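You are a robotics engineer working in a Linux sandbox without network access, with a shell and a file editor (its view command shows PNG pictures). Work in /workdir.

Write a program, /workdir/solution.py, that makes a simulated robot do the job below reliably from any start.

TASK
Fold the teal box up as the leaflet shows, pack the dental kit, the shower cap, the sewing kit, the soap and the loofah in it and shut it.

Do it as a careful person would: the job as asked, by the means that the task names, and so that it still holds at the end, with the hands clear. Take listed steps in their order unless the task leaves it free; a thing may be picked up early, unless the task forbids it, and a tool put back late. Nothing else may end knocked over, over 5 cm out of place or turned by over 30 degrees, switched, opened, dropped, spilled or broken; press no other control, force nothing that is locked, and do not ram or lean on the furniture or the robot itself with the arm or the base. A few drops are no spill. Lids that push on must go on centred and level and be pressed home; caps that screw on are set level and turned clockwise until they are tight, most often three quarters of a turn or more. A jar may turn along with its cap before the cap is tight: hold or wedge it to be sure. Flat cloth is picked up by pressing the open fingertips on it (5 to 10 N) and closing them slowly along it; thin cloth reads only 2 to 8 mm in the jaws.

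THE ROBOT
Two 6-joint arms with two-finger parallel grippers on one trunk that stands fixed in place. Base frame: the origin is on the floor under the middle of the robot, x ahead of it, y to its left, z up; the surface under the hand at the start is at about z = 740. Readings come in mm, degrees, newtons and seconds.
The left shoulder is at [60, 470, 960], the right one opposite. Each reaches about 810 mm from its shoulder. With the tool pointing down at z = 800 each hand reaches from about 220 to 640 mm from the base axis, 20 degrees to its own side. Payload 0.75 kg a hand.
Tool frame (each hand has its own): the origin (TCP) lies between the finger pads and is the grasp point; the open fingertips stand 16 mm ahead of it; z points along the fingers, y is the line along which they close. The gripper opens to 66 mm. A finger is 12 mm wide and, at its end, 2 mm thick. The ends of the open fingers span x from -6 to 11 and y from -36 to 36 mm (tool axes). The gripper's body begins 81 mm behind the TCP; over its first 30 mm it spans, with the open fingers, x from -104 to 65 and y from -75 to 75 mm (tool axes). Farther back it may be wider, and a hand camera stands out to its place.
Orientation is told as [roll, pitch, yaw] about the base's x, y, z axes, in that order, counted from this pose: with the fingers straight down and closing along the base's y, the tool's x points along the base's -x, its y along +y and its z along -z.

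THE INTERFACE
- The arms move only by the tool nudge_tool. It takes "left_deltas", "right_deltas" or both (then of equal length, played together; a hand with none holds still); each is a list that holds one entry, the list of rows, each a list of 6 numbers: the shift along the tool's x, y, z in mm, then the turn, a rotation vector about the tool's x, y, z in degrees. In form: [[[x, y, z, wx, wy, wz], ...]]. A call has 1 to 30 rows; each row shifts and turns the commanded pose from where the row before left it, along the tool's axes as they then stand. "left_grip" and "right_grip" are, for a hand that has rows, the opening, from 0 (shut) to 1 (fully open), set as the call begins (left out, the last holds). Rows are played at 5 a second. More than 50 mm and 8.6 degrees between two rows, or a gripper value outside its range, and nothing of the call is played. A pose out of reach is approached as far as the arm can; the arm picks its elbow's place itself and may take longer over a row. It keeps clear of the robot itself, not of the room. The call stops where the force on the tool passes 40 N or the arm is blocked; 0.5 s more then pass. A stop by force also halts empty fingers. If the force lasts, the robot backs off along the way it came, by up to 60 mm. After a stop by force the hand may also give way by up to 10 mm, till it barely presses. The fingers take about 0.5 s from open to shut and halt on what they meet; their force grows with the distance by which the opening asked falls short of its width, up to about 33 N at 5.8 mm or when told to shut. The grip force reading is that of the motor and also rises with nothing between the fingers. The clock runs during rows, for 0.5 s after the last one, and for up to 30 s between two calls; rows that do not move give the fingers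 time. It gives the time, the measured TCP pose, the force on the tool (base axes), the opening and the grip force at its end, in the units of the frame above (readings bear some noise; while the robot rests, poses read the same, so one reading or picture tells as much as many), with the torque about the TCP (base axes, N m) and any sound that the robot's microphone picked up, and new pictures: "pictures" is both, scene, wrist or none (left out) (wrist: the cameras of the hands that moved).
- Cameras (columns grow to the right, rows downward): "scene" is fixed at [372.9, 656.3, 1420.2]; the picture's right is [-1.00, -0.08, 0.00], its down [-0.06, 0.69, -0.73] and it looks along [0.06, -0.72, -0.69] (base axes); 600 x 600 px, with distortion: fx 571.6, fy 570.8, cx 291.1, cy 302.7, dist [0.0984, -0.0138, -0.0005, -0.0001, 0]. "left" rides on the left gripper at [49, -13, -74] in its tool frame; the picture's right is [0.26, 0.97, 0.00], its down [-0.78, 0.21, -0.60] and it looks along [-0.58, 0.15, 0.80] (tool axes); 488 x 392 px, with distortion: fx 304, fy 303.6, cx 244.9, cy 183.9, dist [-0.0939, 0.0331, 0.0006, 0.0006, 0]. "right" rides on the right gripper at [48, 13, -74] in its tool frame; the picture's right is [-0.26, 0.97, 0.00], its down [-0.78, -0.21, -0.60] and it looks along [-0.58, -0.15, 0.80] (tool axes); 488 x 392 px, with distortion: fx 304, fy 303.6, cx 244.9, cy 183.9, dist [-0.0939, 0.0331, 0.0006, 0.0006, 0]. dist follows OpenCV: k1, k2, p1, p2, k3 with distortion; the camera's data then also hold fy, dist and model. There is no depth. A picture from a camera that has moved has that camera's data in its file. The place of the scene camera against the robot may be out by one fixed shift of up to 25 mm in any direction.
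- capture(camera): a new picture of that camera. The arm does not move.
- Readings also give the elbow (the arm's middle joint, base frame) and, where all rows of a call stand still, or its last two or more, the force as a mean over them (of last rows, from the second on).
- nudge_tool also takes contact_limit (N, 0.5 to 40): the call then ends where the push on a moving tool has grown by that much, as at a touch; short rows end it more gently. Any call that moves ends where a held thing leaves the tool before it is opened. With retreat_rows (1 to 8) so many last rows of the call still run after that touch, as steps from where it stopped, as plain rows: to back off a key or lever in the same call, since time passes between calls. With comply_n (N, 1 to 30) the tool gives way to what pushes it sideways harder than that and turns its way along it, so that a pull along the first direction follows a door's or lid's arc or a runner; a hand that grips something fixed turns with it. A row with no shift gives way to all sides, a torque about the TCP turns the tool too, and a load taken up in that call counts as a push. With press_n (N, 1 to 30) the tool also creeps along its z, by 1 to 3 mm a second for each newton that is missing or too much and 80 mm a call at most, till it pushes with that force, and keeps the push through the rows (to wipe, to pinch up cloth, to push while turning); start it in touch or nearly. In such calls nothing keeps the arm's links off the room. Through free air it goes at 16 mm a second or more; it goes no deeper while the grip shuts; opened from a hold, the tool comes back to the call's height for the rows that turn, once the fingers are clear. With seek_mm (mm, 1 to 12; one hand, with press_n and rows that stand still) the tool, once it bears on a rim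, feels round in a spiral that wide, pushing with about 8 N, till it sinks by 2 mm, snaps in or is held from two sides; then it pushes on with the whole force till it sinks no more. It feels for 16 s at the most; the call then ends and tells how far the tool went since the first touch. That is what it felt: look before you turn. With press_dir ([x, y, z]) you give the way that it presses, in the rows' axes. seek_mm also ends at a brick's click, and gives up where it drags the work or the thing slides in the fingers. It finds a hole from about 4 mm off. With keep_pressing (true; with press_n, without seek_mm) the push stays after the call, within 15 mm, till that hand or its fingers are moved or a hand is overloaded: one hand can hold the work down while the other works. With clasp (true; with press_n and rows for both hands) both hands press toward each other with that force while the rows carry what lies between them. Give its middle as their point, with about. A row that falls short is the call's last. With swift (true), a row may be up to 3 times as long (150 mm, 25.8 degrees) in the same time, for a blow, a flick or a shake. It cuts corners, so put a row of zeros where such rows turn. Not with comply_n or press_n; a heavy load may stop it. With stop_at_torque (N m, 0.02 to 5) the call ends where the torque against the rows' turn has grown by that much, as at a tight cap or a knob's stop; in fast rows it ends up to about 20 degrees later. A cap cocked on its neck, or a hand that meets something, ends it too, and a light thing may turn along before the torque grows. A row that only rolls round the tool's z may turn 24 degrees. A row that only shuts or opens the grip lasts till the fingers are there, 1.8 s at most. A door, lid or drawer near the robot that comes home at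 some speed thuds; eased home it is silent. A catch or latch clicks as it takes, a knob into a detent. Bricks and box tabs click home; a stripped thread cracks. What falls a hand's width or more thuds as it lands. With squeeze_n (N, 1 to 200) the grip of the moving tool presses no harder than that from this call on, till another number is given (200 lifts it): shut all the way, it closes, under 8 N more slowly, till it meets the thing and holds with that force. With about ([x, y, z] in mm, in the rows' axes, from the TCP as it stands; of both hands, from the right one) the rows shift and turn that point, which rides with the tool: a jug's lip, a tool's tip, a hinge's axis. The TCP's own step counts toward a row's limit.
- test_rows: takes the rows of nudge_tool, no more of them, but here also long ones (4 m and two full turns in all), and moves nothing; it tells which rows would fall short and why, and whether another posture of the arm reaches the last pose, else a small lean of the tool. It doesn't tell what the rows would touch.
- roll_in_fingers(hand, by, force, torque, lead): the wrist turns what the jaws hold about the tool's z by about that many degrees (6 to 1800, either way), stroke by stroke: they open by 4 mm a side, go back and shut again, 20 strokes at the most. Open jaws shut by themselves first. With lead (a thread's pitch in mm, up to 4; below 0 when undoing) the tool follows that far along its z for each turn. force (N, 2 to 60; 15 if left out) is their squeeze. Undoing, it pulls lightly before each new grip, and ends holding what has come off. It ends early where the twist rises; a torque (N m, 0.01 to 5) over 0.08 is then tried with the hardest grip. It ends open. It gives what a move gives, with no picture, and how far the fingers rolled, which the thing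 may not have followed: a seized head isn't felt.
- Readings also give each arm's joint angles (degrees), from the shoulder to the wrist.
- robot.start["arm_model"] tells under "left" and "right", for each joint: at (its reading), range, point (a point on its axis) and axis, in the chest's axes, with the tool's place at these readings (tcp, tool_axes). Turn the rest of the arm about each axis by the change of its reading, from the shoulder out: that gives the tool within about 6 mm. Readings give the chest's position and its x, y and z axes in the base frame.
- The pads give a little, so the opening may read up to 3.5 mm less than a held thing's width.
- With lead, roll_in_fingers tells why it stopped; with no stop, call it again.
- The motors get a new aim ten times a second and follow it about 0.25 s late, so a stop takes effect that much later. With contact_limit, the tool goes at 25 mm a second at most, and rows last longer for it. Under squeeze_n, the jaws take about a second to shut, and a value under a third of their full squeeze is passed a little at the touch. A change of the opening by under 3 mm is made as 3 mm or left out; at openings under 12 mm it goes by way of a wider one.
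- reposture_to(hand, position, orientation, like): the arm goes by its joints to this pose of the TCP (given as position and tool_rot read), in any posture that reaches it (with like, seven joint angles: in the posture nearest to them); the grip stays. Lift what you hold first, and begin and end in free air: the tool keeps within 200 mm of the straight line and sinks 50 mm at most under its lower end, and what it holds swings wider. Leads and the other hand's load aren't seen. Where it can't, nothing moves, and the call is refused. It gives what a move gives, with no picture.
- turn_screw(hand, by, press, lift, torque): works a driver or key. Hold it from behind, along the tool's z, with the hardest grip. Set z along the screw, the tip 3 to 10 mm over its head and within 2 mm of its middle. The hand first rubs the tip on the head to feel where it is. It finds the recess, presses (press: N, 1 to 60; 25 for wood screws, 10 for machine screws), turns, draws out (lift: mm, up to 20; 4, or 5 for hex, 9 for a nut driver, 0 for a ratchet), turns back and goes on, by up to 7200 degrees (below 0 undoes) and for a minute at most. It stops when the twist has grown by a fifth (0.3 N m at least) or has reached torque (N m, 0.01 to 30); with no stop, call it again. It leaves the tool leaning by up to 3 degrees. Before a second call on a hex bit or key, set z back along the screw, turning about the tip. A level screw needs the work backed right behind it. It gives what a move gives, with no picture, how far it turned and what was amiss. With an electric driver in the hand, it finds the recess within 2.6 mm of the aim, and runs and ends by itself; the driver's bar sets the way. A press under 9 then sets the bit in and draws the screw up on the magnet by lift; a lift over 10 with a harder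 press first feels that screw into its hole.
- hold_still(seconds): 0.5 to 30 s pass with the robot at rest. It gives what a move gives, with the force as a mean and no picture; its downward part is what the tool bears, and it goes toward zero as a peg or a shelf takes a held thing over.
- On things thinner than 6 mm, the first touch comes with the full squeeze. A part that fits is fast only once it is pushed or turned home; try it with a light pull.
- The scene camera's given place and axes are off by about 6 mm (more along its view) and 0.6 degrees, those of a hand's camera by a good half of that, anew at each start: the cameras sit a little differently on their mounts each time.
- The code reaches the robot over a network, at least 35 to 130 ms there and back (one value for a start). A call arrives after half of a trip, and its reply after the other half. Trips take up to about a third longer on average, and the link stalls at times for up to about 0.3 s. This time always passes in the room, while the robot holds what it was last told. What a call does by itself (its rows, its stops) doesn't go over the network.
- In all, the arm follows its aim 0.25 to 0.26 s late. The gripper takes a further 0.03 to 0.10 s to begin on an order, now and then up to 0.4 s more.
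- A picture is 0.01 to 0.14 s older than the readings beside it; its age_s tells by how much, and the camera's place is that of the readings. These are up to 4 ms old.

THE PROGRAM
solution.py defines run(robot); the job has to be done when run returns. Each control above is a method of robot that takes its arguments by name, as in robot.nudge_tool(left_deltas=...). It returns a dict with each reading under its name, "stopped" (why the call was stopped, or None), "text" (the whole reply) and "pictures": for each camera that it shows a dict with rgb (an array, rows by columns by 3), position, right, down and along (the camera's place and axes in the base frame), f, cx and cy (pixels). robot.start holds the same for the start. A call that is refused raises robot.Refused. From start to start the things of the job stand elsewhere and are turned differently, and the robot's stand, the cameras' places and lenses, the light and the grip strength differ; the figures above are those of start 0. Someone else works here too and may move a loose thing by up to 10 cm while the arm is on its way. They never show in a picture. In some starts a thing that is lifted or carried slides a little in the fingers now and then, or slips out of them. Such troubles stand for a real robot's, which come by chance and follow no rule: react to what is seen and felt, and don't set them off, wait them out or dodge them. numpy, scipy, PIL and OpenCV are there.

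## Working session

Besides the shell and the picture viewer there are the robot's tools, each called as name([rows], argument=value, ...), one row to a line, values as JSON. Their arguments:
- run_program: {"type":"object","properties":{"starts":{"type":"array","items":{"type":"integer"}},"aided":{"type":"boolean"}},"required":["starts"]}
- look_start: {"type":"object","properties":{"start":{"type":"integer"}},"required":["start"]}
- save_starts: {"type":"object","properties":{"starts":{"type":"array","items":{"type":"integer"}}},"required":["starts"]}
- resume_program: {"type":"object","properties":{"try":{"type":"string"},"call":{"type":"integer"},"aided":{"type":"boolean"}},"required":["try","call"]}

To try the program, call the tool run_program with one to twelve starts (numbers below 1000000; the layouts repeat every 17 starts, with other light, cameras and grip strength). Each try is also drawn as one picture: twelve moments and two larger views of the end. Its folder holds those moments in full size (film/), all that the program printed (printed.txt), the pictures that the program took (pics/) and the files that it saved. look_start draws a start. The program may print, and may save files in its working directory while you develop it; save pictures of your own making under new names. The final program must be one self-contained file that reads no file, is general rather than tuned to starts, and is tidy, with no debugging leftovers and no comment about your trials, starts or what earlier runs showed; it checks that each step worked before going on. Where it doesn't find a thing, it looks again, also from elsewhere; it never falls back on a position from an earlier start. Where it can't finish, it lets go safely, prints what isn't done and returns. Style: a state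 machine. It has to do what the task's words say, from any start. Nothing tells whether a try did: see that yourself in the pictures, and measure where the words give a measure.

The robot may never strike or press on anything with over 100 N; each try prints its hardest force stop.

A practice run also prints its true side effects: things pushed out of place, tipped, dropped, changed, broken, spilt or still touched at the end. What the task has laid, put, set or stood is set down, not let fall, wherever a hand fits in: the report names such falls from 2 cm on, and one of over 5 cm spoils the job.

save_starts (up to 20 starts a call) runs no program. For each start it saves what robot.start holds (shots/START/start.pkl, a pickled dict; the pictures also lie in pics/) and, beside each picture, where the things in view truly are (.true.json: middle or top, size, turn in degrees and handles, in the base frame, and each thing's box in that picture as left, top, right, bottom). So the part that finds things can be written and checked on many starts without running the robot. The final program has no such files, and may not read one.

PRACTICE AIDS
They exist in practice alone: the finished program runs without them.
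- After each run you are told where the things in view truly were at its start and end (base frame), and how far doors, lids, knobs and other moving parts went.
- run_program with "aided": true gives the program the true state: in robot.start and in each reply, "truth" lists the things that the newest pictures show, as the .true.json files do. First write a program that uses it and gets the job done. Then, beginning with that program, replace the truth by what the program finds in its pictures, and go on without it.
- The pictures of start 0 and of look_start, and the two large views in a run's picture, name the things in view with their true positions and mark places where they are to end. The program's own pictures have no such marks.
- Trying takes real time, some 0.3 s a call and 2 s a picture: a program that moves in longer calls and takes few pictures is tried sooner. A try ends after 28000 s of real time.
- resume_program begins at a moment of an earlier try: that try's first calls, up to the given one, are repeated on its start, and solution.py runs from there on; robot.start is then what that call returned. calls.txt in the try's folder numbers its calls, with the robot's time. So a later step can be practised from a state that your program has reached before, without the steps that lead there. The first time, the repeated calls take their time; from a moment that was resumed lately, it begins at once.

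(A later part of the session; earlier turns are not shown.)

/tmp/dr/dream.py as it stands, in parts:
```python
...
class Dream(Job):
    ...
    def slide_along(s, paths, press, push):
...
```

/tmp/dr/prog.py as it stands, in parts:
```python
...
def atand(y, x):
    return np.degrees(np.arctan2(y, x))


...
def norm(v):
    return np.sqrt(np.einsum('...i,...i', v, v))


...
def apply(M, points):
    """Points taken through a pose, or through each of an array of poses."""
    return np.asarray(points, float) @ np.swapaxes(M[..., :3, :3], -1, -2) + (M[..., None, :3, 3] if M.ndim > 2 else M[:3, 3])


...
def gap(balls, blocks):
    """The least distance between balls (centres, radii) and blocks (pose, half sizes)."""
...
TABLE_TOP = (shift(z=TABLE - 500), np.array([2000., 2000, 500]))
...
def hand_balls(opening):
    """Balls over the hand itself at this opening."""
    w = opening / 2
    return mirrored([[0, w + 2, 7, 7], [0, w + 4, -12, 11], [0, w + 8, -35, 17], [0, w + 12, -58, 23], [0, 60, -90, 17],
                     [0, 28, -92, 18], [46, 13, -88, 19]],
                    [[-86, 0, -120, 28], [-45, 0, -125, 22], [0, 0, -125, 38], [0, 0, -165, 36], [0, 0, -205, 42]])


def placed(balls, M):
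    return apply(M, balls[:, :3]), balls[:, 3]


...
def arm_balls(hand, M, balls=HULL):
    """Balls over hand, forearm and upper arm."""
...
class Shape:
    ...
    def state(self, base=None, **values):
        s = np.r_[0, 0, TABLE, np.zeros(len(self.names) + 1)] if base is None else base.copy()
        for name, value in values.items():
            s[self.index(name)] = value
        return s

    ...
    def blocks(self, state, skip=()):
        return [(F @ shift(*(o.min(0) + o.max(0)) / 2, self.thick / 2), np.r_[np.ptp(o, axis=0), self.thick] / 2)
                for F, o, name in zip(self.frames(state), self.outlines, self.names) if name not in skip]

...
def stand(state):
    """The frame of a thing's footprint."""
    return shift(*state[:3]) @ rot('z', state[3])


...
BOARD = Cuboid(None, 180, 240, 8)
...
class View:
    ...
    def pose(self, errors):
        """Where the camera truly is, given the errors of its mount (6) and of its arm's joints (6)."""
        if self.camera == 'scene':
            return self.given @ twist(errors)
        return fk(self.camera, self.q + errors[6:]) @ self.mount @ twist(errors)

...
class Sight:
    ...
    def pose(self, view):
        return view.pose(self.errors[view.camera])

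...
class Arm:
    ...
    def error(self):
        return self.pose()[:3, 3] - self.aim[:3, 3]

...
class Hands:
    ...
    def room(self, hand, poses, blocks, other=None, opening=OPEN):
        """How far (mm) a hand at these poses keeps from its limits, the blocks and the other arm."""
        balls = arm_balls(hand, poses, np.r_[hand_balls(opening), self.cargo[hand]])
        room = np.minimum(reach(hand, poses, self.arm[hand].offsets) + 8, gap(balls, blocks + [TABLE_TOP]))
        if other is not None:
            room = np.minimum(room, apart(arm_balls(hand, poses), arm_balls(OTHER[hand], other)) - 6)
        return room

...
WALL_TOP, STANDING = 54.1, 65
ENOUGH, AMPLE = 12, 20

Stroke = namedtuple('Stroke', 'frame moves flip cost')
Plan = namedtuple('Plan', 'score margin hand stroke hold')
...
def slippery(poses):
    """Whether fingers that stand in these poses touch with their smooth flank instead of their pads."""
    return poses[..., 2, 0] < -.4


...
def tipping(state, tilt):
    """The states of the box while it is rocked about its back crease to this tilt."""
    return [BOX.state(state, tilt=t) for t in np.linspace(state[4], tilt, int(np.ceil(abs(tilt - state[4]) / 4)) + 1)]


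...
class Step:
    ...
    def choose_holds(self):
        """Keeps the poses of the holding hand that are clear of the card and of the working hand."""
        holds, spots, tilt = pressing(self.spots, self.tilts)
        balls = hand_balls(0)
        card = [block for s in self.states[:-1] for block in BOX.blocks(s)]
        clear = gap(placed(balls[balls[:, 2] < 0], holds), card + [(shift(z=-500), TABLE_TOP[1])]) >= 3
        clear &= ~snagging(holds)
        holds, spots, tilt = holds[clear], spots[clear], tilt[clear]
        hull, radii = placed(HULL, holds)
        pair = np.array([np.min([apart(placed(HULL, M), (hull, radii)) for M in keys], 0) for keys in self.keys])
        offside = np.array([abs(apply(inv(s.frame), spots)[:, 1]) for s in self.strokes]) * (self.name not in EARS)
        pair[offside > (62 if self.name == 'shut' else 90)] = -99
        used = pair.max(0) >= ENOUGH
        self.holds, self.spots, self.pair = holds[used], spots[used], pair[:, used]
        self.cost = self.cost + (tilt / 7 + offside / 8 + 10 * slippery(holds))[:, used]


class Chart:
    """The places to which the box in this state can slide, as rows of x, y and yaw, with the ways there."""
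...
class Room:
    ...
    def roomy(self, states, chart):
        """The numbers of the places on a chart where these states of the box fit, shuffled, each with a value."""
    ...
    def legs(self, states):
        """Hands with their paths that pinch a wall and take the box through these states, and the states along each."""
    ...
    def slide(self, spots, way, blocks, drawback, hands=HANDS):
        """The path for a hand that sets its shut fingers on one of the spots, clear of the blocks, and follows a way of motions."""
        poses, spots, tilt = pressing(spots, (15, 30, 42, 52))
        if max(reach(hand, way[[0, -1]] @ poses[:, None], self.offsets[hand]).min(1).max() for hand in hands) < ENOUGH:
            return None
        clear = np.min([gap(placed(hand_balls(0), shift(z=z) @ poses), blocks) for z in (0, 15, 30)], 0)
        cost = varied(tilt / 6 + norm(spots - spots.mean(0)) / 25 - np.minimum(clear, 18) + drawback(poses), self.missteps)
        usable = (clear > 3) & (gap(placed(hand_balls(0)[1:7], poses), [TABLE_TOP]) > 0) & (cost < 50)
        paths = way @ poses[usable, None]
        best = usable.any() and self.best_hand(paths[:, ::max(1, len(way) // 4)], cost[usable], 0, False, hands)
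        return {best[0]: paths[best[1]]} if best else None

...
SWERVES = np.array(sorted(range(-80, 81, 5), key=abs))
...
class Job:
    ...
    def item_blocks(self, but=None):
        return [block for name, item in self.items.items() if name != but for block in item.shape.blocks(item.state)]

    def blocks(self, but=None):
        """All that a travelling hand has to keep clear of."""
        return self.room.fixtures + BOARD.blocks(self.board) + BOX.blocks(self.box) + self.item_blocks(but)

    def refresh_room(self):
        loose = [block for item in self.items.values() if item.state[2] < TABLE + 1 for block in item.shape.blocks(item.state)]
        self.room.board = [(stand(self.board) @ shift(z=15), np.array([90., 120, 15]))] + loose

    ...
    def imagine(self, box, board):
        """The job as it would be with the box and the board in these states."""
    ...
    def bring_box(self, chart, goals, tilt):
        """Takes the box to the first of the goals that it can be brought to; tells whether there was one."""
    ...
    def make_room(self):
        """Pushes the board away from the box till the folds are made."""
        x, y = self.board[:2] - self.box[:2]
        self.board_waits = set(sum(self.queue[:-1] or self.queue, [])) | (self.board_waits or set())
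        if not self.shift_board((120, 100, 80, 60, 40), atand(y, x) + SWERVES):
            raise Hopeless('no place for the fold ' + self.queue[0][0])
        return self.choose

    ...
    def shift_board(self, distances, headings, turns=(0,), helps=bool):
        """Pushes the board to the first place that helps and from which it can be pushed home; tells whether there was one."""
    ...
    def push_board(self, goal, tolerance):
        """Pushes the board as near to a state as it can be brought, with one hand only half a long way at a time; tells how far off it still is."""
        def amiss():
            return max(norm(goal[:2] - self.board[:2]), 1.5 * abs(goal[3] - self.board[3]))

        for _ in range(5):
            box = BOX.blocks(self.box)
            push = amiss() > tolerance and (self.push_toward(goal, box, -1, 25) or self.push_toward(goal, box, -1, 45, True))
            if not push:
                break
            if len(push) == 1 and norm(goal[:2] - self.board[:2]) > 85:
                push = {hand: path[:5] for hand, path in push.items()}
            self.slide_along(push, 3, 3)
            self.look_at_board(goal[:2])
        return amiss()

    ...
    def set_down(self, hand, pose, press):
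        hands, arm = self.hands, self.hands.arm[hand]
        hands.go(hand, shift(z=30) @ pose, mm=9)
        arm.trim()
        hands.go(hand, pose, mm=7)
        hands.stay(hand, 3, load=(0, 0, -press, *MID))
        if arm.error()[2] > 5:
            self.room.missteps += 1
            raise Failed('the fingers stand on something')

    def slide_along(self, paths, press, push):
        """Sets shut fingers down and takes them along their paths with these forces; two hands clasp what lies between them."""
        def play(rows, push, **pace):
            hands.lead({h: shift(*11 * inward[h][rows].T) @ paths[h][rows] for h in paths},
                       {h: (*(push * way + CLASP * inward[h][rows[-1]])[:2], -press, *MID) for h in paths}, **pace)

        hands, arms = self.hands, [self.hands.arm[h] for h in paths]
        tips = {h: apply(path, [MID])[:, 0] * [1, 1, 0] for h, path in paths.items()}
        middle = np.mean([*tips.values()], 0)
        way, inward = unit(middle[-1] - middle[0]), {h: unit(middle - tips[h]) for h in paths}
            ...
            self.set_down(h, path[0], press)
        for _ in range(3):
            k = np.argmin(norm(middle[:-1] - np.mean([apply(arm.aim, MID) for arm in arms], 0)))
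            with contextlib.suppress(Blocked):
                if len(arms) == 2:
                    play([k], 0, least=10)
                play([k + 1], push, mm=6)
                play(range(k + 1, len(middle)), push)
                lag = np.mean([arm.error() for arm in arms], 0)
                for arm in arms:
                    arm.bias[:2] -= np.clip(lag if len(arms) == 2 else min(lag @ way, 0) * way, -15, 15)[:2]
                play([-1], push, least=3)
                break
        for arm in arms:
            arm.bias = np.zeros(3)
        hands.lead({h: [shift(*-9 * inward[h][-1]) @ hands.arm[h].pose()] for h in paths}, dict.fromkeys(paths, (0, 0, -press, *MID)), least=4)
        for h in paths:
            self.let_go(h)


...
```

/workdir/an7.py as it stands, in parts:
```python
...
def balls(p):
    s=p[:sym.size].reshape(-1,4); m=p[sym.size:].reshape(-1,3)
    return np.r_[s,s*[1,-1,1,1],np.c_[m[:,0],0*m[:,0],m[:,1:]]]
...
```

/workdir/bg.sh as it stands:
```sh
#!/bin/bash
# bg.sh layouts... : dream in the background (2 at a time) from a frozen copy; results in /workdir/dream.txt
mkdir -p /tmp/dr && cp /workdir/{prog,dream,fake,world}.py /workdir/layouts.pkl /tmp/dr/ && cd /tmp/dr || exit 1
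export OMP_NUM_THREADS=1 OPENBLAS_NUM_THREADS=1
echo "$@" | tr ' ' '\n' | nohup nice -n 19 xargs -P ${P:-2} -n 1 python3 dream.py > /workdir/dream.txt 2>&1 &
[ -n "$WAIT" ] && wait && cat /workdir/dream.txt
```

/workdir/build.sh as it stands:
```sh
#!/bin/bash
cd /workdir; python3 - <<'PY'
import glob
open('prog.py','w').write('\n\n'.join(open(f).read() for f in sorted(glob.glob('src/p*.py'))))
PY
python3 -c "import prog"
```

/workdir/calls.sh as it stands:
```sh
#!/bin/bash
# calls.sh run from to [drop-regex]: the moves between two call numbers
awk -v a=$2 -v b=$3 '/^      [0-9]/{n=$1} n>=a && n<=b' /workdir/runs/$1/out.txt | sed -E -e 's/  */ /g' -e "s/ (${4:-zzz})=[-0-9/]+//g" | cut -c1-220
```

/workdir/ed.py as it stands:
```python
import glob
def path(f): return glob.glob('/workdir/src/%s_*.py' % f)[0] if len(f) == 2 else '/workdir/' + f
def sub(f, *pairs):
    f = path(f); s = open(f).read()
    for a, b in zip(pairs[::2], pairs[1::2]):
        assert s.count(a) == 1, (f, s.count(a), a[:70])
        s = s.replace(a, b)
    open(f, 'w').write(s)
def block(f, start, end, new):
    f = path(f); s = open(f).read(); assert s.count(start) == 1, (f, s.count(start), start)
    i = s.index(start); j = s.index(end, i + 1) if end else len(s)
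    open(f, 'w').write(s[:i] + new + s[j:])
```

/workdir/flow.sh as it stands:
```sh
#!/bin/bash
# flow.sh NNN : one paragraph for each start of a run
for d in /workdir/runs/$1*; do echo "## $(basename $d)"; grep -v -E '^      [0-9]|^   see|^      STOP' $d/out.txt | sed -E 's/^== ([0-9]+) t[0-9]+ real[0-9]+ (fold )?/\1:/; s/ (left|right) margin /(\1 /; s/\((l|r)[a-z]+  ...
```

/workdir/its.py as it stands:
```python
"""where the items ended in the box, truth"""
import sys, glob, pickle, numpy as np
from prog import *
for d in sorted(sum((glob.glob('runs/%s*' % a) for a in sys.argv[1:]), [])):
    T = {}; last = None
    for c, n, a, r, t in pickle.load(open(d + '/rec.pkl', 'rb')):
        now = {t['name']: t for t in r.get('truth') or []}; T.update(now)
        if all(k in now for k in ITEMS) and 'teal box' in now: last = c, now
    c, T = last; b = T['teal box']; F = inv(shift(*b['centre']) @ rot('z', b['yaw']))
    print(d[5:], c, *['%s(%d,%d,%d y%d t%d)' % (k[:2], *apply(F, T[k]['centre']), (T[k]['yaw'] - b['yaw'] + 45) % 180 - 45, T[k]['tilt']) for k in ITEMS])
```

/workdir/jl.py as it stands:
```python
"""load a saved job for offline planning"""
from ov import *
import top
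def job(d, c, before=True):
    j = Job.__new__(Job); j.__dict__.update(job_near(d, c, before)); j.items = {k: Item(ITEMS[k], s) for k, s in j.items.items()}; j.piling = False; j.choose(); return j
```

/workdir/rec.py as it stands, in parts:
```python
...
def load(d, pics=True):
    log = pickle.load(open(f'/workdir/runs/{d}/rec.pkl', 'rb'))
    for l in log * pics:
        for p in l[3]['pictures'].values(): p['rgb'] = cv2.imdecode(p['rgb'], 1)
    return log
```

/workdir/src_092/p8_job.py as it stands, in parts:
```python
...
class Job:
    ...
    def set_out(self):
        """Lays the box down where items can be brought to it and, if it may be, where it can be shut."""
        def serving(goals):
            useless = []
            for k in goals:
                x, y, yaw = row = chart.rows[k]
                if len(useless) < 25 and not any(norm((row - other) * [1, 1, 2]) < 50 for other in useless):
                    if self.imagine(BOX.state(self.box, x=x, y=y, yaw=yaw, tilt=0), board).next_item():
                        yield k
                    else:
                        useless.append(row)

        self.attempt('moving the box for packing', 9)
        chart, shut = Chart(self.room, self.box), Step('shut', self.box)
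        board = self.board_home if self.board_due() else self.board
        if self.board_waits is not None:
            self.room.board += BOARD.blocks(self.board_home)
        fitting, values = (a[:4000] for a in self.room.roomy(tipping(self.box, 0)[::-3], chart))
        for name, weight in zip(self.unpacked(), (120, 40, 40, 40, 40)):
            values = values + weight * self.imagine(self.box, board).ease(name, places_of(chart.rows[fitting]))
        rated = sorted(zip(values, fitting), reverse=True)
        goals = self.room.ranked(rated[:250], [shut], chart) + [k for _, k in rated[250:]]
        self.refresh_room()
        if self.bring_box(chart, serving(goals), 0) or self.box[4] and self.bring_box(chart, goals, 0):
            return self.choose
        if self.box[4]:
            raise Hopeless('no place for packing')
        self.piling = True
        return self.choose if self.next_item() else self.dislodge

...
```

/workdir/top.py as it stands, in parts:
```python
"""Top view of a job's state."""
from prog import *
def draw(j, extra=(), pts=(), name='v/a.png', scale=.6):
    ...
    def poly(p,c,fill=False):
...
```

```bash
cd /workdir; ./flow.sh 092 | sed -E 's/[0-9]+:(right|left|rfe|lfe|rbe|lbe|front|inner|tabs|back)\([lr][0-9]+\) //g'; python3 its.py 092 | cut -c1-200; sed -E 's/ [a-z]+:[LR][0-9]+//g; s/ [lr]> / /g' dream.txt | cut -c1-700
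```

```text
## 092_start104
0:survey 56:mv 56:make_room 80:mv 153:mv 240:mv 366:mv 378:rwing(l28) 412:lwing(r28) 444:flap(l13) 475:set_out 489:put_board_back 515:pack 536:pack Trouble: stopped in row 5 (left hand): the held thing left the tool 560:review 564:pack 587:pack 611:pack 633:pack 656:pack 679:mv 691:inspect 695:shut(l15) 726:finish The box is folded, packed and shut. == end 727 t1237 real2032  
## 092_start108
0:survey 57:mv 57:make_room 91:mv 213:mv 335:mv 376:mv 388:rwing(l28) 421:lwing(r27) 454:flap(r28) 484:set_out 499:put_board_back 539:pack 560:pack 581:pack 605:pack 631:pack 637:pack 662:pack 669:pack 689:pack 710:inspect 714:shut(l13) 745:finish The box is folded, packed and shut. == end 748 t1317 real2108  
## 092_start110
0:survey 60:mv 129:mv 129:make_room 153:mv 189:mv 226:mv 363:mv 403:lwing(l20) 436:mv 448:rwing(r26) 480:flap(r23) 511:set_out 524:put_board_back 561:pack 582:pack 601:pack 622:pack 643:pack 666:pack 687:mv 699:inspect 703:shut(l15) 734:finish The box is folded, packed and shut. == end 735 t1310 real2175  
## 092_start111
0:survey 60:mv 60:make_room Trouble: the fingers stand on something 90:review 98:mv 98:make_room 131:mv 258:mv 385:mv 427:flap(r24) 460:mv 474:rwing(l28) 507:lwing(r28) 541:set_out Trouble: no place for packing GAVE UP == end 545 t1015 real1836  
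## 092_start114
0:survey 25:mv 73:mv 73:make_room 100:mv 225:mv 344:mv 385:mv 397:rwing(r22) 430:lwing(l27) 464:flap(r28) 494:set_out 506:pack 525:pack 547:pack 554:pack 578:pack 584:pack 605:pack 627:pack 648:put_board_back Trouble: the fingers stand on something 662:review 670:put_board_back 696:pack Trouble: the soap has slipped out 715:review 719:pack 740:pack 761:mv 775:inspect 779:mv 791:shut(l15) 821:finish The box is folded, packed and shut. == end 822 t1433 real2410  
## 092_start127
0:survey 59:mv 128:mv 190:mv 230:mv 326:mv 366:mv 379:rwing(l28) 412:lwing(r22) 445:mv 457:flap(r26) 486:set_out 499:pack 519:pack 541:pack 563:pack 586:pack 610:pack 633:mv 646:inspect 650:shut(l15) 681:finish The box is folded, packed and shut. == end 682 t1207 real2046  
## 092_start128
0:survey 61:mv 61:make_room 96:mv 166:mv 256:mv 352:mv 393:rwing(l17) 424:flap(l13) 454:mv 466:lwing(l28) 498:set_out 512:put_board_back 553:pack 573:pack 594:pack 618:pack 641:pack 663:pack Trouble: stopped in row 4 (left hand): the held thing left the tool 680:review 684:pack 705:inspect 709:shut(l14) 741:finish The box is folded, packed and shut. == end 742 t1307 real2130  
## 092_start131
0:survey 25:mv 74:mv 74:make_room 100:mv 196:mv 347:mv 389:mv 401:rwing(l28) 434:lwing(r27) 467:flap(r13) 497:set_out 511:pack 531:pack 552:pack 573:pack 595:put_board_back Trouble: the fingers stand on something 610:review 620:put_board_back 645:pack the box seems moved 672:pack 693:pack 699:pack 719:pack 725:pack 746:inspect 750:shut(l15) 781:finish The box is folded, packed and shut. == end 782 t1330 real2217  
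092_start104 725 de(11,65,11 y-3 t0) sh(-43,16,11 y-1 t0) se(39,17,10 y-1 t0) so(42,-40,11 y-1 t0) lo(-34,-42,12 y-1 t0)
092_start108 744 de(-2,63,11 y0 t0) sh(46,16,11 y0 t0) se(36,-37,10 y0 t0) so(-40,7,11 y0 t0) lo(-36,-33,12 y0 t0)
092_start110 733 de(0,58,11 y-1 t0) sh(-36,16,11 y-1 t0) se(41,-36,10 y-1 t0) so(-36,-36,11 y0 t0) lo(40,14,12 y-1 t0)
092_start111 545 de(-304,-63,-31 y28 t0) sh(-301,31,-31 y27 t0) se(-386,-12,-33 y27 t0) so(-354,103,-32 y25 t0) lo(-427,65,-30 y27 t0)
092_start114 820 de(2,61,11 y0 t0) sh(40,-35,11 y0 t0) se(-38,9,10 y1 t0) so(-36,-37,11 y-1 t0) lo(39,9,12 y-2 t0)
092_start127 680 de(3,65,11 y0 t0) sh(42,9,11 y0 t0) se(-36,15,10 y-1 t0) so(40,-35,11 y0 t0) lo(-34,-41,12 y0 t0)
092_start128 740 de(1,47,11 y0 t0) sh(-7,46,31 y-2 t0) se(-41,-33,9 y1 t0) so(-42,-32,27 y-1 t0) lo(38,-28,12 y1 t0)
092_start131 780 de(-6,62,11 y0 t0) sh(40,15,11 y0 t0) se(-36,-40,10 y0 t0) so(41,-24,20 y0 t35) lo(-39,5,12 y1 t0)
26 ->[311 270 54  0] board[ 86 -84] push:r30 @[ 40 -36  1] push:r30 @[ 94 -78  7] left10 ->[358 158 168  0] ->[424 130 139  0] ->[399 52 16  0] ->[592 168 106 36] ->[540 -19 42 36] TROUBLE(no place for packing) | FAIL sim 622 calls 347 pics 124 cpu 749 low 17
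25 ->[352 187 79  0] ->[350 188 79  0] board[ 71 -97] push:r30 @[ 40 -48  3] push:r30 @[ 67 -103  -1] left7 ->[397 139 145  0] ->[342 82 37  0] ->[373  7  1  0] ->[327 -59 -38 36] =>[315 66  5] board[-67 103] push:r30 @[ 36 -47 -4] push:r30 @[-12  2  1] left12 de:l48~ de:l12 se:r12 sh:r24 so:r0 lo:r0 | DONE sim 859 calls 472 pics 200 cpu 770 low 14
19 ->[275 195 43  0] board[ -2 -120] CLASP:l30 CLASP:r0 @[ -2 -113  -4] left7 ->[387 146 67  0] ->[323 96 37  0] ->[342  9 12  0] ->[317 -36 -49 36] =>[316 44 -8] board[ 2 113] CLASP:l30 CLASP:r0 @[ 0 -6 4] left6 de:l36~ de:l12 se:r24 sh:r12 so:r0 lo:r0 | DONE sim 807 calls 450 pics 189 cpu 493 low 8
29 ->[296 210 80  0] board[ 34 -115] CLASP:l52 CLASP:r15 @[ 36 -118  -0] left4 drag:l0 ->[394 162 79  0] ->[397 185 153  0] ->[379 252 165  0] ->[539 202 117 36] ->[590 204 117 36] =>[414 220 28] board[-36 118] push:r42 @[ 36 -60 -9] CLASP:l15 CLASP:r42 @[-2 -1 -2] left3 de:l24 so:l48 sh:l48 lo:l24~ lo:l0 se:l12~ se:l12 | DONE sim 890 calls 484 pics 202 cpu 697 low 14
43 ->[311 275 56  0] board[ 85 -84] push:r30 @[ 43 -46 -1] push:r30 @[ 79 -95 -8] left12 ->[355 160 170  0] ->[418 131 134  0] ->[388 64 21  0] ->[533 -48 27 36] TROUBLE(no place for packing) | FAIL sim 601 calls 335 pics 119 cpu 537 low 13
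42 ->[353 190 80  0] ->[354 190 80  0] board[ 69 -98] push:r30 @[ 26 -48 -4] push:r15 @[ 71 -113  -9] left15 ->[387 124 152  0] ->[415 117 37  0] ->[339 97 25  0] ->[524 -49 38 36] =>[331 94  7] board[-71 113] push:r30 @[ 31 -60 -5] push:r15 @[ 5 -3 -7] left11 de:l48~ de:l12 se:r12 sh:r24 lo:r12 so:r36 ->[348 140  6  0] | DONE sim 905 calls 482 pics 205 cpu 731 low 12
46 ->[296 210 80  0] board[ 13 -119] CLASP:l42 CLASP:r15 @[ 15 -118  -2] left3 drag:l0 ->[346 193 79  0] ->[409 183 139  0] ->[343 270 170  0] ->[358 313 188 36] =>[329 118 340] de:l36~ de:l12 lo:l48 se:r24 sh:r24 board[-15 118] push:r30 @[ -7 -67  4] CLASP:l15 CLASP:r42 @[ 2 -1 -2] left3 so:l48~ so:l24 | DONE sim 876 calls 479 pics 197 cpu 339 low 14
22 ->[346 214 84  0] ->[340 217 84  0] board[ 66 -100] push:r30 @[ 32 -40  2] push:r30 @[ 75 -99  6] left9 ->[388 103 155  0] ->[340 36 167  0] ->[359 206 179  0] ->[601 193 119 36] =>[310 80 -2] board[-75 99] push:r15 @[ 34 -54 10] push:r15 @[-1 10 9] left13 sh:r24 so:l24 se:r24 lo:r12 de:r24~ de:l36 | DONE sim 863 calls 469 pics 200 cpu 330 low 12
```

```bash
cd /workdir && pkill -f dream.py; pkill xargs; f() { ./calls.sh $1 $2 $3 '[a-zA-Z]+' | grep -v -E 'see [0-9]+ (dental|shower|sewing|loofah|soap)' | cut -c1-150; }; f 092_start111 64 131; echo; f 092_start114 652 659;  echo; f 092_start131 599 607
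```

```text
 66 L[243 62 244] e[1 2 0] F[3 -2 -2] g66 R[-61 -227 62] e[3 2 4] F[-12 -1 1] g0 308,269,742/55/0
 68 R[-66 -226 34] e[-2 3 1] F[0 0 2] g0 308,269,742/55/0
 69 R[-59 -234 5] e[4 -5 2] F[-8 0 2] g0 308,269,742/55/0
 70 R[-60 -232 3] e[4 -3 0] F[-5 0 5] g0 308,269,742/55/0
 71 R[-64 -237 3] e[2 9 0] F[11 3 2] g0 308,269,742/55/0
 72 R[-70 -282 3] e[4 12 0] F[13 4 1] g0 308,269,742/55/0
 73 R[-70 -287 3] e[3 7 0] F[14 5 1] g0 308,269,742/55/0
 74 R[-72 -286 3] e[-1 0 0] F[-12 2 6] g0 308,269,742/55/0
 75 R[-71 -286 4] e[0 0 1] F[3 0 0] g0 308,269,742/55/0
 76 R[-72 -283 62] e[-1 4 -6] F[3 -1 -6] g0 308,269,742/55/0
 77 L[243 63 244] e[1 2 0] F[3 -2 -2] g66 R[-115 -313 168] e[-1 2 -6] F[12 -1 -3] g66 308,269,742/55/0
 see 81 board [581.3 -29.6 740. -66.6] ('err', array([ 1.3, -2.6]), np.float64(-0.6))
 82 R[-60 -285 58] e[0 0 0] F[-1 0 2] g0 308,269,742/55/0
 83 R[-58 -284 37] e[2 1 4] F[-10 1 2] g0 308,269,742/55/0
 84 R[-59 -287 9] e[1 -2 5] F[-11 0 7] g0 308,269,742/55/0
 85 R[-58 -287 9] e[2 -2 5] F[-5 1 10] g0 308,269,742/55/0
Trouble: the fingers stand on something
 86 L[243 63 243] e[0 1 -1] F[5 -6 2] g66 308,269,742/55/0
 87 L[244 64 264] e[2 1 0] F[0 -1 -4] g66 308,269,742/55/0
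 88 R[-58 -285 9] e[0 2 0] F[6 -1 -3] g14 308,269,742/55/0
 89 R[-60 -291 110] e[-2 -4 -8] F[2 0 -5] g14 308,269,742/55/0
== 90 t183 real375 review
 91 L[82 130 278] e[-1 0 1] F[4 -5 0] g66 R[-174 54 139] e[-2 1 -3] F[13 6 -2] g66 308,269,742/55/0
 see 94 box [310.6 267.4 54.7 0. ] err [ 2.6 -1.6] -0.3 tilt 0 moved 1
 95 L[5 -181 215] e[1 -2 -2] F[0 6 0] g66 R[-208 -266 145] e[1 -4 2] F[-8 -1 0] g66 308,269,742/55/0
 see 98 board [581.8 -31.2 740. -66.2] ('err', array([ 0.8, -3.2]), np.float64(-0.2))
== 98 t190 real415 move_box
== 98 t190 real460 make_room
 99 L[5 -182 215] e[2 -1 -2] F[0 4 0] g66 R[-212 -266 139] e[-2 -3 -3] F[16 1 -1] g66 308,269,742/55/0
 see 102 board [581.9 -31.2 740. -66.2] ('err', array([ 0.9, -3.2]), np.float64(-0.2))
 103 R[-44 -291 59] e[-1 -1 0] F[2 -1 2] g0 308,269,742/55/0
 104 R[-42 -293 38] e[2 -3 4] F[-9 1 3] g0 308,269,742/55/0
 105 R[-45 -286 3] e[-1 4 0] F[-9 0 5] g0 308,269,742/55/0
 106 R[-43 -286 3] e[0 4 0] F[-11 1 8] g0 308,269,742/55/0
 107 R[-48 -290 3] e[2 16 0] F[14 3 2] g0 308,269,742/55/0
 108 R[-67 -333 3] e[3 20 0] F[8 2 1] g0 308,269,742/55/0
 109 R[-74 -349 3] e[-4 4 0] F[11 3 3] g0 308,269,742/55/0
 110 R[-75 -348 3] e[-1 0 0] F[13 -3 -1] g0 308,269,742/55/0
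 111 R[-75 -348 3] e[-1 0 0] F[9 -3 -5] g0 308,269,742/55/0
 112 R[-78 -349 57] e[-4 0 -11] F[8 -2 -4] g0 308,269,742/55/0
 113 L[242 61 243] e[0 -1 -1] F[5 -6 1] g66 R[-149 -358 173] e[-1 -1 -1] F[1 0 -4] g66 308,269,742/55/0
 see 116 board [631.3 -56.7 740. -48.7] ('err', array([ 1.3, -2.7]), np.float64(0.3))
 117 R[-43 -342 59] e[0 1 1] F[-12 2 2] g0 308,269,742/55/0
 118 R[-43 -342 37] e[0 2 4] F[-8 2 3] g0 308,269,742/55/0
 119 R[-43 -346 3] e[0 -3 0] F[-12 3 4] g0 308,269,742/55/0
 120 R[-42 -347 3] e[1 -3 -1] F[3 -1 9] g0 308,269,742/55/0
 121 R[-45 -348 3] e[2 5 0] F[13 1 0] g0 308,269,742/55/0
 122 R[-67 -411 3] e[4 14 -1] F[9 3 2] g0 308,269,742/55/0
 123 R[-81 -454 3] e[-10 -28 0] F[-6 4 1] g0 308,269,742/55/0
 124 R[-82 -453 3] e[-1 1 0] F[-11 6 8] g0 308,269,742/55/0
 125 R[-82 -454 3] e[-1 0 0] F[-10 4 3] g0 308,269,742/55/0
 126 R[-85 -453 61] e[-3 1 -7] F[12 -6 -5] g0 308,269,742/55/0
 127 L[242 61 243] e[0 -1 -1] F[5 -6 1] g66 R[-148 -353 167] e[0 4 -7] F[12 -4 -2] g66 308,269,742/55/0
 see 131 board [ 709.6 -119.7 740. -33.7] ('err', array([ 2.6, -2.7]), np.float64(0.3))
== 131 t262 real568 move_box

 654 L[-364 125 59] e[1 -4 0] F[3 -1 3] g0 R[-179 337 55] e[1 2 -1] F[2 2 2] g0 325,242,741/175/0
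 655 L[-365 125 37] e[0 -4 3] F[8 -3 5] g0 325,242,741/175/0
 656 L[-368 136 17] e[-3 6 12] F[11 -5 17] g0 325,242,741/175/0
 657 L[-369 135 17] e[-4 6 12] F[6 -3 16] g0 325,242,741/175/0
Trouble: the fingers stand on something
 658 R[-178 338 54] e[1 1 -1] F[-7 -7 -3] g14 325,242,741/175/0
 659 R[-178 338 111] e[1 1 -3] F[-1 -1 -5] g14 325,242,741/175/0

 602 L[333 99 58] e[-2 1 -1] F[11 0 -5] g0 R[204 -149 54] e[-2 -4 -2] F[-3 -5 2] g0 328,102,741/-20/0
 603 L[334 100 37] e[-2 1 3] F[-9 0 6] g0 328,102,741/-20/0
 604 L[341 99 17] e[5 0 13] F[-12 1 15] g0 328,102,741/-20/0
 605 L[342 98 17] e[6 -1 13] F[-8 0 18] g0 328,102,741/-20/0
Trouble: the fingers stand on something
 606 R[202 -152 51] e[-2 -3 -3] F[6 9 -4] g14 328,102,741/-20/0
 607 R[203 -151 112] e[-1 -1 -3] F[0 1 -5] g14 328,102,741/-20/0
```

```bash
cd /workdir && cat > t1.py <<'E'
from jl import *
np.set_printoptions(precision=2,suppress=True,linewidth=200)
for d,c,h,b in (('092_start111',85,'right',(581.3,-29.6,-66.6)),('092_start114',657,'left',None),('092_start131',605,'left',None),('091_start94',762,'right',None)):
    L=rec.load(d,False); r=next(l[3] for l in L if l[0]==c); j=job(d,c)
    if b: j=j.imagine(j.box,BOARD.state(x=b[0],y=b[1],yaw=b[2]))
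    a=Arm(h,r); a.offsets=j.hands.arm[h].offsets; P=a.pose(); F=inv(stand(j.board))@P
    print(d,'tip',apply(F,MID),'z',F[:3,2],'y',F[:3,1],'x',F[:3,0],'offs',a.offsets)
    cs,rad=arm_balls(h,P,hand_balls(0))
    for n,B in (('table',[TABLE_TOP]),('board',BOARD.blocks(j.board)),('items',j.item_blocks()),('box',BOX.blocks(j.box)),('fix',j.room.fixtures)):
        print('  ',n,[round(float(gap((p[None],q),B))) for p,q in zip(cs,rad)])
E
python3 t1.py
```

```text
092_start111 tip [-105.41  -32.4     8.7 ] z [-0.25  0.63 -0.73] y [-0.93 -0.37  0.  ] x [ 0.27 -0.68 -0.68] offs [ 1.58  0.1  -0.08 -4.66  0.01  1.5 ]
   table [8, 18, 29, 40, 69, 70, 34, 8, 18, 29, 40, 69, 70, 34, 99, 99, 74, 99, 99, 99, 99, 99, 99, 99, 99, 99, 99, 99, 99]
   board [10, 13, 22, 32, 73, 63, 29, 6, 11, 21, 32, 61, 62, 27, 99, 99, 66, 99, 99, 99, 99, 99, 99, 99, 99, 99, 99, 99, 99]
   items [28, 17, 14, 19, 70, 51, 26, 26, 11, 4, 13, 42, 43, 19, 99, 94, 50, 88, 99, 99, 99, 99, 99, 99, 99, 99, 99, 99, 99]
   box [83, 78, 73, 71, 71, 86, 81, 87, 86, 87, 91, 99, 99, 99, 99, 99, 99, 99, 99, 99, 99, 99, 99, 99, 99, 99, 99, 99, 99]
   fix [99, 99, 99, 99, 99, 99, 99, 99, 99, 99, 99, 99, 99, 99, 99, 99, 99, 99, 99, 99, 99, 99, 99, 99, 99, 99, 99, 99, 99]
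092_start114 tip [-57.98 135.62  16.65] z [ 0.8   0.03 -0.6 ] y [ 0.03 -1.    0.  ] x [0.59 0.02 0.8 ] offs [ 0.51 -0.12  0.14  0.03  1.61 -2.31]
   table [15, 22, 30, 38, 63, 63, 97, 15, 22, 30, 38, 63, 63, 96, 1, 42, 63, 88, 99, 99, 99, 99, 99, 99, 99, 99, 99, 99, 99]
   board [12, 17, 23, 36, 71, 73, 91, 15, 21, 29, 42, 99, 82, 95, 99, 99, 86, 99, 99, 99, 99, 99, 99, 99, 99, 99, 99, 99, 99]
   items [88, 97, 99, 99, 99, 99, 99, 89, 99, 99, 99, 99, 99, 99, 99, 99, 99, 99, 99, 99, 99, 99, 99, 99, 99, 99, 99, 99, 99]
   box [99, 99, 99, 99, 99, 99, 99, 99, 99, 99, 99, 99, 99, 99, 99, 99, 99, 99, 99, 99, 99, 99, 99, 99, 99, 99, 99, 99, 99]
   fix [99, 99, 99, 99, 99, 99, 99, 99, 99, 99, 96, 68, 95, 99, 90, 99, 99, 99, 99, 99, 99, 99, 99, 99, 99, 99, 99, 99, 99]
092_start131 tip [-59.43 140.29  17.29] z [ 0.8   0.04 -0.59] y [ 0.06 -1.    0.01] x [0.59 0.04 0.81] offs [ 0.43 -0.18  0.2  -0.08  1.59 -2.47]
   table [16, 23, 31, 38, 64, 64, 97, 16, 23, 30, 38, 63, 63, 97, 1, 43, 63, 89, 99, 99, 99, 99, 99, 99, 99, 99, 99, 99, 99]
   board [16, 19, 25, 38, 72, 74, 92, 19, 24, 32, 44, 99, 85, 96, 99, 99, 87, 99, 99, 99, 99, 99, 99, 99, 99, 99, 99, 99, 99]
   items [90, 99, 99, 99, 91, 99, 99, 92, 99, 99, 99, 99, 99, 99, 99, 99, 99, 99, 99, 99, 99, 99, 99, 99, 99, 99, 99, 99, 99]
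   box [99, 99, 99, 99, 99, 99, 99, 99, 99, 99, 99, 99, 99, 99, 71, 95, 99, 83, 53, 38, 36, 60, 76, 92, 95, 96, 99, 99, 99]
   fix [99, 99, 99, 99, 99, 99, 99, 99, 99, 99, 95, 66, 94, 99, 89, 99, 99, 99, 99, 99, 99, 99, 99, 99, 99, 99, 99, 99, 99]
091_start94 tip [-102.93  -12.79    8.74] z [-0.21  0.65 -0.73] y [-0.95 -0.31  0.  ] x [ 0.23 -0.7  -0.68] offs [ 1.57  0.23 -0.36 -4.56  0.04  1.31]
   table [8, 18, 29, 40, 70, 70, 35, 8, 18, 29, 40, 69, 70, 35, 99, 99, 74, 99, 99, 99, 99, 99, 99, 99, 99, 99, 99, 99, 99]
   board [8, 13, 22, 33, 75, 64, 27, 5, 10, 21, 32, 61, 62, 27, 99, 99, 66, 98, 99, 99, 99, 99, 99, 99, 99, 99, 99, 99, 99]
   items [73, 70, 66, 66, 57, 76, 82, 77, 77, 81, 87, 99, 99, 99, 99, 99, 98, 99, 99, 99, 99, 99, 99, 99, 99, 99, 99, 99, 99]
   box [43, 40, 35, 30, 18, 38, 47, 46, 48, 50, 53, 99, 85, 72, 99, 90, 59, 86, 99, 99, 99, 99, 99, 99, 99, 99, 99, 99, 99]
   fix [99, 99, 99, 99, 99, 99, 99, 99, 99, 99, 99, 99, 99, 99, 99, 99, 99, 99, 99, 99, 99, 99, 99, 99, 99, 99, 99, 99, 99]
```

```bash
cd /workdir && cat > t2.py <<'E'
from ed import *
sub('p6', """        usable = (clear > 3) & (gap(placed(hand_balls(0)[1:7], poses), [TABLE_TOP]) > 0) & (cost < 50)
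""", """        usable = (clear > 3) & (gap(placed(SHUT_HAND, poses), [TABLE_TOP]) > 2) & (cost < 50)
""", """        balls = hand_balls(0)
""", "", "placed(balls[balls[:, 2] < 0], holds)", "placed(SHUT_HAND, holds)",
"ENOUGH, AMPLE = 12, 20\n", "ENOUGH, AMPLE = 12, 20\nSHUT_HAND = hand_balls(0)[hand_balls(0)[:, 2] < 0]\n")
sub('p8', "        if arm.error()[2] > 5:\n            self.room", "        if arm.error()[2] > 5 + 4 * slippery(pose):\n            self.room",
"""        if not self.shift_board((120, 100, 80, 60, 40), atand(y, x) + SWERVES):
""", """        if not self.shift_board(np.arange(max(120 - norm((self.board - self.board_home)[:2]), 40), 30, -20), atand(y, x) + SWERVES):
""", """                lag = np.mean([arm.error() for arm in arms], 0)
                for arm in arms:
                    arm.bias[:2] -= np.clip(lag if len(arms) == 2 else min(lag @ way, 0) * way, -15, 15)[:2]
""", """                lag = np.mean([arm.error() for arm in arms], 0)
                for arm in arms:
                    arm.bias[:2] -= np.clip(lag if len(arms) == 2 else min(lag @ way, 0) * way, -most, most)[:2]
""", "    def slide_along(self, paths, press, push):\n        \"\"\"Sets shut fingers down and takes them along their paths with these forces; two hands clasp what lies between them.\"\"\"",
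"    def slide_along(self, paths, press, push, most=15):\n        \"\"\"Sets shut fingers down, takes them along their paths with these forces and makes up for so much lag at the most.\n\n        Two hands clasp what lies between them.\n        \"\"\"",
"""            if len(push) == 1 and norm(goal[:2] - self.board[:2]) > 85:
                push = {hand: path[:5] for hand, path in push.items()}
            self.slide_along(push, 3, 3)
""", """            loose = norm(goal[:2] - self.board[:2]) * (len(push) == 1)
            self.slide_along({hand: path[:5] if loose > 85 else path for hand, path in push.items()}, 3, 3, 6 if loose > 45 else 15)
""")
E
python3 t2.py && ./build.sh && cat > t1.py <<'E'
from jl import *
import time
j=job('092_start111',541); print(j.box, j.board)
chart=Chart(j.room,j.box); print(len(chart.rows), np.isfinite(chart.far).sum())
j.room.board += BOARD.blocks(j.board_home)
T=tipping(j.box,0)
for S in ([T[-1]], T[::-3], [T[-1],T[3]]):
    f,v=j.room.roomy(S,chart); print([s[4].round() for s in S], len(f), chart.rows[f].min(0) if len(f) else 0, chart.rows[f].max(0) if len(f) else 0)
f,v=j.room.roomy(T[::-3],chart)
j.refresh_room()
ok=[]
for k in f[:30]:
    way=chart.way(k); legs=j.room.legs(tipping(j.box, way[0][4])[:-1] + way + tipping(way[-1], 0)[1:]); ok.append((chart.rows[k].round(), legs and len(legs)))
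print(ok)
cv2.imwrite('v/a.png',top.draw(j,pts=[(chart.rows[np.isfinite(chart.far)][:,:2],(0,0,255))]))
E
python3 t1.py
```

```text
[569.4 202.8 740.  118.7  34.6  90.   90.   90.   34.6   0.   56.8  90.   90.   90.   81.8  90.   90.   90.   98.1] [ 709.6 -119.7  740.   -33.7    0. ]
8328 8328
[np.float64(0.0)] 686 [281.4 106.8  10.7] [473.4 346.8 280.7]
[np.float64(0.0), np.float64(12.0), np.float64(23.0), np.float64(35.0)] 0 0 0
[np.float64(0.0), np.float64(23.0)] 328 [281.4 154.8  22.7] [473.4 346.8 274.7]
[]
```

View /workdir/v/a.png

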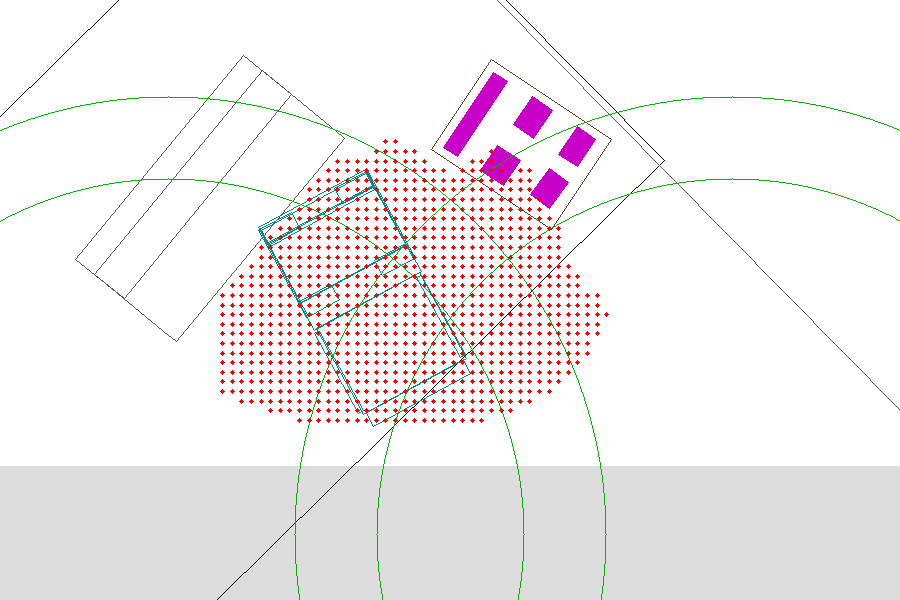

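```bash
cd /workdir && cat > t2.py <<'E'
from ed import *
sub('p8', """        if self.board_waits is not None:
            self.room.board += BOARD.blocks(self.board_home)
        fitting, values = (a[:4000] for a in self.room.roomy(tipping(self.box, 0)[::-3], chart))
""", """        level = self.room.roomy(tipping(self.box, 0)[:0:-3], chart)[0]
        if self.board_waits is not None:
            self.room.board += BOARD.blocks(self.board_home)
        fitting, values = self.room.roomy([shut.before], chart)
        fitting, values = (a[np.isin(fitting, level)][:4000] for a in (fitting, values))
""", "or self.box[4] and self.bring_box(chart, goals, 0):", "or self.box[4] and self.bring_box(chart, goals[:15] + list(level), 0):")
E
python3 t2.py && ./build.sh && time WAIT=1 PACK=1 ./bg.sh 26 43 | cut -c1-600;  f() { ./calls.sh $1 $2 $3 '[a-zA-Z]+' | grep -E ' see |^==|Trou' | sed -E "s/\('err', array//; s/np.float64//" | cut -c1-150; }; f 092_start128 553 709; f 092_start131 645 750
```

```text
43 l> =>[481 226 51] board[-79 95] TROUBLE(Dream.slide_along() takes 4 positional arguments but 5 were given) board[-79 95] TROUBLE(Dream.slide_along() takes 4 positional arguments but 5 were given) board[-79 95] TROUBLE(Dream.slide_along() takes 4 positional arguments but 5 were given) board[-79 95] TROUBLE(Dream.slide_along() takes 4 positional arguments but 5 were given) board[-79 95] TROUBLE(Dream.slide_along() takes 4 positional arguments but 5 were given) board[-79 95] TROUBLE(Dream.slide_along() takes 4 positional arguments but 5 were given) board[-79 95] TROUBLE(Dream.slide_along() tak
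26 l> =>[473 218 47] board[-94 78] TROUBLE(Dream.slide_along() takes 4 positional arguments but 5 were given) board[-94 78] TROUBLE(Dream.slide_along() takes 4 positional arguments but 5 were given) board[-94 78] TROUBLE(Dream.slide_along() takes 4 positional arguments but 5 were given) board[-94 78] TROUBLE(Dream.slide_along() takes 4 positional arguments but 5 were given) board[-94 78] TROUBLE(Dream.slide_along() takes 4 positional arguments but 5 were given) board[-94 78] TROUBLE(Dream.slide_along() takes 4 positional arguments but 5 were given) board[-94 78] TROUBLE(Dream.slide_along() tak
 see 557 dental kit True [630.1 37.1 748. -69.8] ([ 1.1, -0.9]), (0.2), 758.0, 0)
 see 559 dental kit True [628.7 39. 748. -69.6] ([-0.3, 1. ]), (0.4), 758.0, 0)
 see 573 dental kit True [557.5 192.4 740. -1.9] ([ 0.5, -1.6]), (0.1), 750.0, 0)
== 573 t1030 real1827 pack
 see 577 dental kit True [557.4 192.5 740. -1.9] ([ 0.4, -1.5]), (0.1), 750.0, 0)
 see 579 dental kit True [559.7 192.9 740. -1.7] ([ 2.7, -1.1]), (0.3), 750.0, 0)
 see 594 box [329.1 179.9 10.8 0. ] err [ 0.1 -2.1] 0.8 tilt 0 moved 19
 see 594 dental kit True [322.8 226.6 743. 10.1] ([-0.2, -0.4]), (0.1), 753.0, 0)
== 594 t1060 real1861 pack
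 see 598 sewing kit True [569.8 -35.9 748. -69.9] ([ 0.8, -0.9]), (0.1), 756.0, 0)
 see 600 sewing kit True [569.6 -35.8 748. -69.7] ([ 0.6, -0.8]), (0.3), 756.0, 0)
 see 618 box [328.1 178. 10.5 0. ] err [ 0.1 -3. ] 0.5 tilt 0 moved 2
 see 618 sewing kit True [292.8 139.6 743. 10. ] ([-0.2, -1.4]), (-0.0), 751.0, 0)
== 618 t1099 real1904 pack
 see 622 loofah True [486.7 -67.4 748. -69.7] ([ 0.7, -1.4]), (0.3), 759.0, 0)
 see 625 loofah True [487. -69.6 748. -70.5] ([ 1. , -3.6]), (-0.5), 759.0, 0)
 see 641 box [327.9 177.9 10.3 0. ] err [-0.1 -3.1] 0.3 tilt 0 moved 1
 see 641 loofah True [370.2 157.5 743. 10.2] ([-0.8, -1.5]), (-0.8), 754.0, 0)
== 641 t1141 real1946 pack
 see 646 shower cap True [536.1 53.3 748. -69.6] ([ 1.1, -1.7]), (0.4), 758.0, 0)
 see 648 shower cap True [535.8 48.7 748. -68.3] ([ 0.8, -6.3]), (1.7), 758.0, 0)
 see 663 box [328.4 177.9 10.3 0. ] err [ 0.4 -3.1] 0.3 tilt 0 moved 1
 see 663 shower cap True [313.3 223.7 763. 8.6] ([ 0.3, -1.3]), (0.6), 773.0, 0)
== 663 t1178 real1986 pack
 see 667 soap True [455.9 17.7 748. -71.1] ([ 0.9, -1.3]), (-0.1), 757.0, 0)
 see 670 soap True [455. 16. 748. -71.4] ([-0., -3.]), (-0.4), 757.0, 0)
Trouble: stopped in row 4 (left hand): the held thing left the tool; the commanded pose is now the measured one
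== 680 t1210 real2011 review
 see 684 box [327.3 177.8 9.7 0. ] err [-0.7 -3.2] -0.3 tilt 0 moved 2
== 684 t1213 real2015 pack
 see 688 soap True [454.9 17.9 748. -72.7] ([-0.1, -2.1]), (-0.7), 757.0, 0)
 see 690 soap True [455.2 17.2 748. -72.4] ([ 0.2, -2.8]), (-0.4), 757.0, 0)
 see 705 box [328.5 177.5 10.3 0. ] err [ 0.5 -3.5] 0.3 tilt 0 moved 2
 see 705 soap True [292.3 140.4 760. 9.1] ([-0.7, -1.6]), (0.1), 769.0, 0)
== 705 t1243 real2047 inspect
 see 709 box [328.3 177.8 10.1 0. ] err [ 0.3 -3.2] 0.1 tilt 0 moved 1
 see 709 dental kit True [322.4 225.1 743. 9.8] ([ 0.4, -0.9]), (-0.2), 753.0, 0)
 see 709 shower cap True [313.2 223.6 763. 8.6] ([ 0.2, -1.4]), (0.6), 773.0, 0)
 see 709 sewing kit False [292.7 139.6 743. 9.6] ([-0.3, -1.4]), (-0.4), 751.0, 0)
 see 709 soap True [292.6 140. 760. 8.6] ([-0.4, -2. ]), (-0.4), 769.0, 0)
 see 709 loofah True [371.1 157.3 743. 10.7] ([ 0.1, -1.7]), (-0.3), 754.0, 0)
== 709 t1246 real2052 fold shut left margin 14
 see 655 box [318.9 129.6 -18.1 0. ] err [ 0.9 16.6] -0.1 tilt 0 moved 27
 see 655 soap True [668. 78.1 748. -46.3] ([-3. , 3.1]), (0.7), 757.0, 0)
 see 658 soap True [669.1 76.8 748. -47.1] ([-1.9, 1.8]), (-0.1), 757.0, 0)
 see 672 soap True [577.8 142.8 748. 12.5] ([-2.2, 3.8]), (-0.5), 757.0, 0)
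== 672 t1166 real2023 pack
 see 676 soap True [577.5 142.3 748. 12.4] ([-2.5, 3.3]), (-0.6), 757.0, 0)
 see 678 soap True [576.9 141.2 748. 13.1] ([-3.1, 2.2]), (0.1), 757.0, 0)
 see 693 box [312.9 112.5 -17.5 0. ] err [-5.1 -1.5] 0.5 tilt 0 moved 18
 see 693 soap True [346. 78.9 743. 161.2] ([-4. , 1.9]), (0.2), 763.0, 37)
== 693 t1197 real2057 pack
 see 697 sewing kit True [537.2 87.6 748. -46.6] ([-3.8, 3.6]), (0.4), 756.0, 0)
 see 699 sewing kit False [537.2 87.6 748. -46.6] ([-3.8, 3.6]), (0.4), 756.0, 0)
== 699 t1208 real2068 pack
 see 703 sewing kit True [537.8 87. 748. -46.4] ([-3.2, 3. ]), (0.6), 756.0, 0)
 see 705 sewing kit False [537.8 87. 748. -46.4] ([-3.2, 3. ]), (0.6), 756.0, 0)
 see 719 sewing kit True [537.3 104.6 748. 13.5] ([-2.7, 3.6]), (0.5), 756.0, 0)
== 719 t1235 real2098 pack
 see 723 sewing kit True [537.1 104.9 748. 13.6] ([-2.9, 3.9]), (0.6), 756.0, 0)
 see 725 sewing kit False [537.1 104.9 748. 13.6] ([-2.9, 3.9]), (0.6), 756.0, 0)
== 725 t1242 real2106 pack
 see 729 sewing kit True [535.9 103.9 748. 13.5] ([-4.1, 2.9]), (0.5), 756.0, 0)
 see 731 sewing kit False [535.9 103.9 748. 13.5] ([-4.1, 2.9]), (0.5), 756.0, 0)
 see 746 box [313.2 113.7 -17.5 0. ] err [-4.8 -0.3] 0.5 tilt 0 moved 1
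 see 746 sewing kit True [266.2 87.7 743. -17.8] ([-4.8, 1.7]), (0.2), 751.0, 0)
== 746 t1269 real2136 inspect
 see 750 box [312.8 113.3 -17.4 0. ] err [-5.2 -0.7] 0.6 tilt 0 moved 1
 see 750 dental kit True [326.7 176.7 743. -17.8] ([-4.3, 1.7]), (0.2), 753.0, 0)
 see 750 shower cap True [356.6 117.9 743. -18. ] ([-4.4, 2.9]), (-0.0), 753.0, 0)
 see 750 sewing kit True [266.1 87.4 743. -17.4] ([-4.9, 1.4]), (0.6), 751.0, 0)
 see 750 soap True [345.7 78.3 743. 160.7] ([-4.3, 1.3]), (-0.3), 763.0, 36)
 see 750 loofah True [277.5 132.7 743. 163.2] ([-4.5, 1.7]), (0.2), 754.0, 0)
== 750 t1271 real2140 fold shut left margin 15
real	0m17.152s
user	0m32.145s
sys	0m0.566s
```

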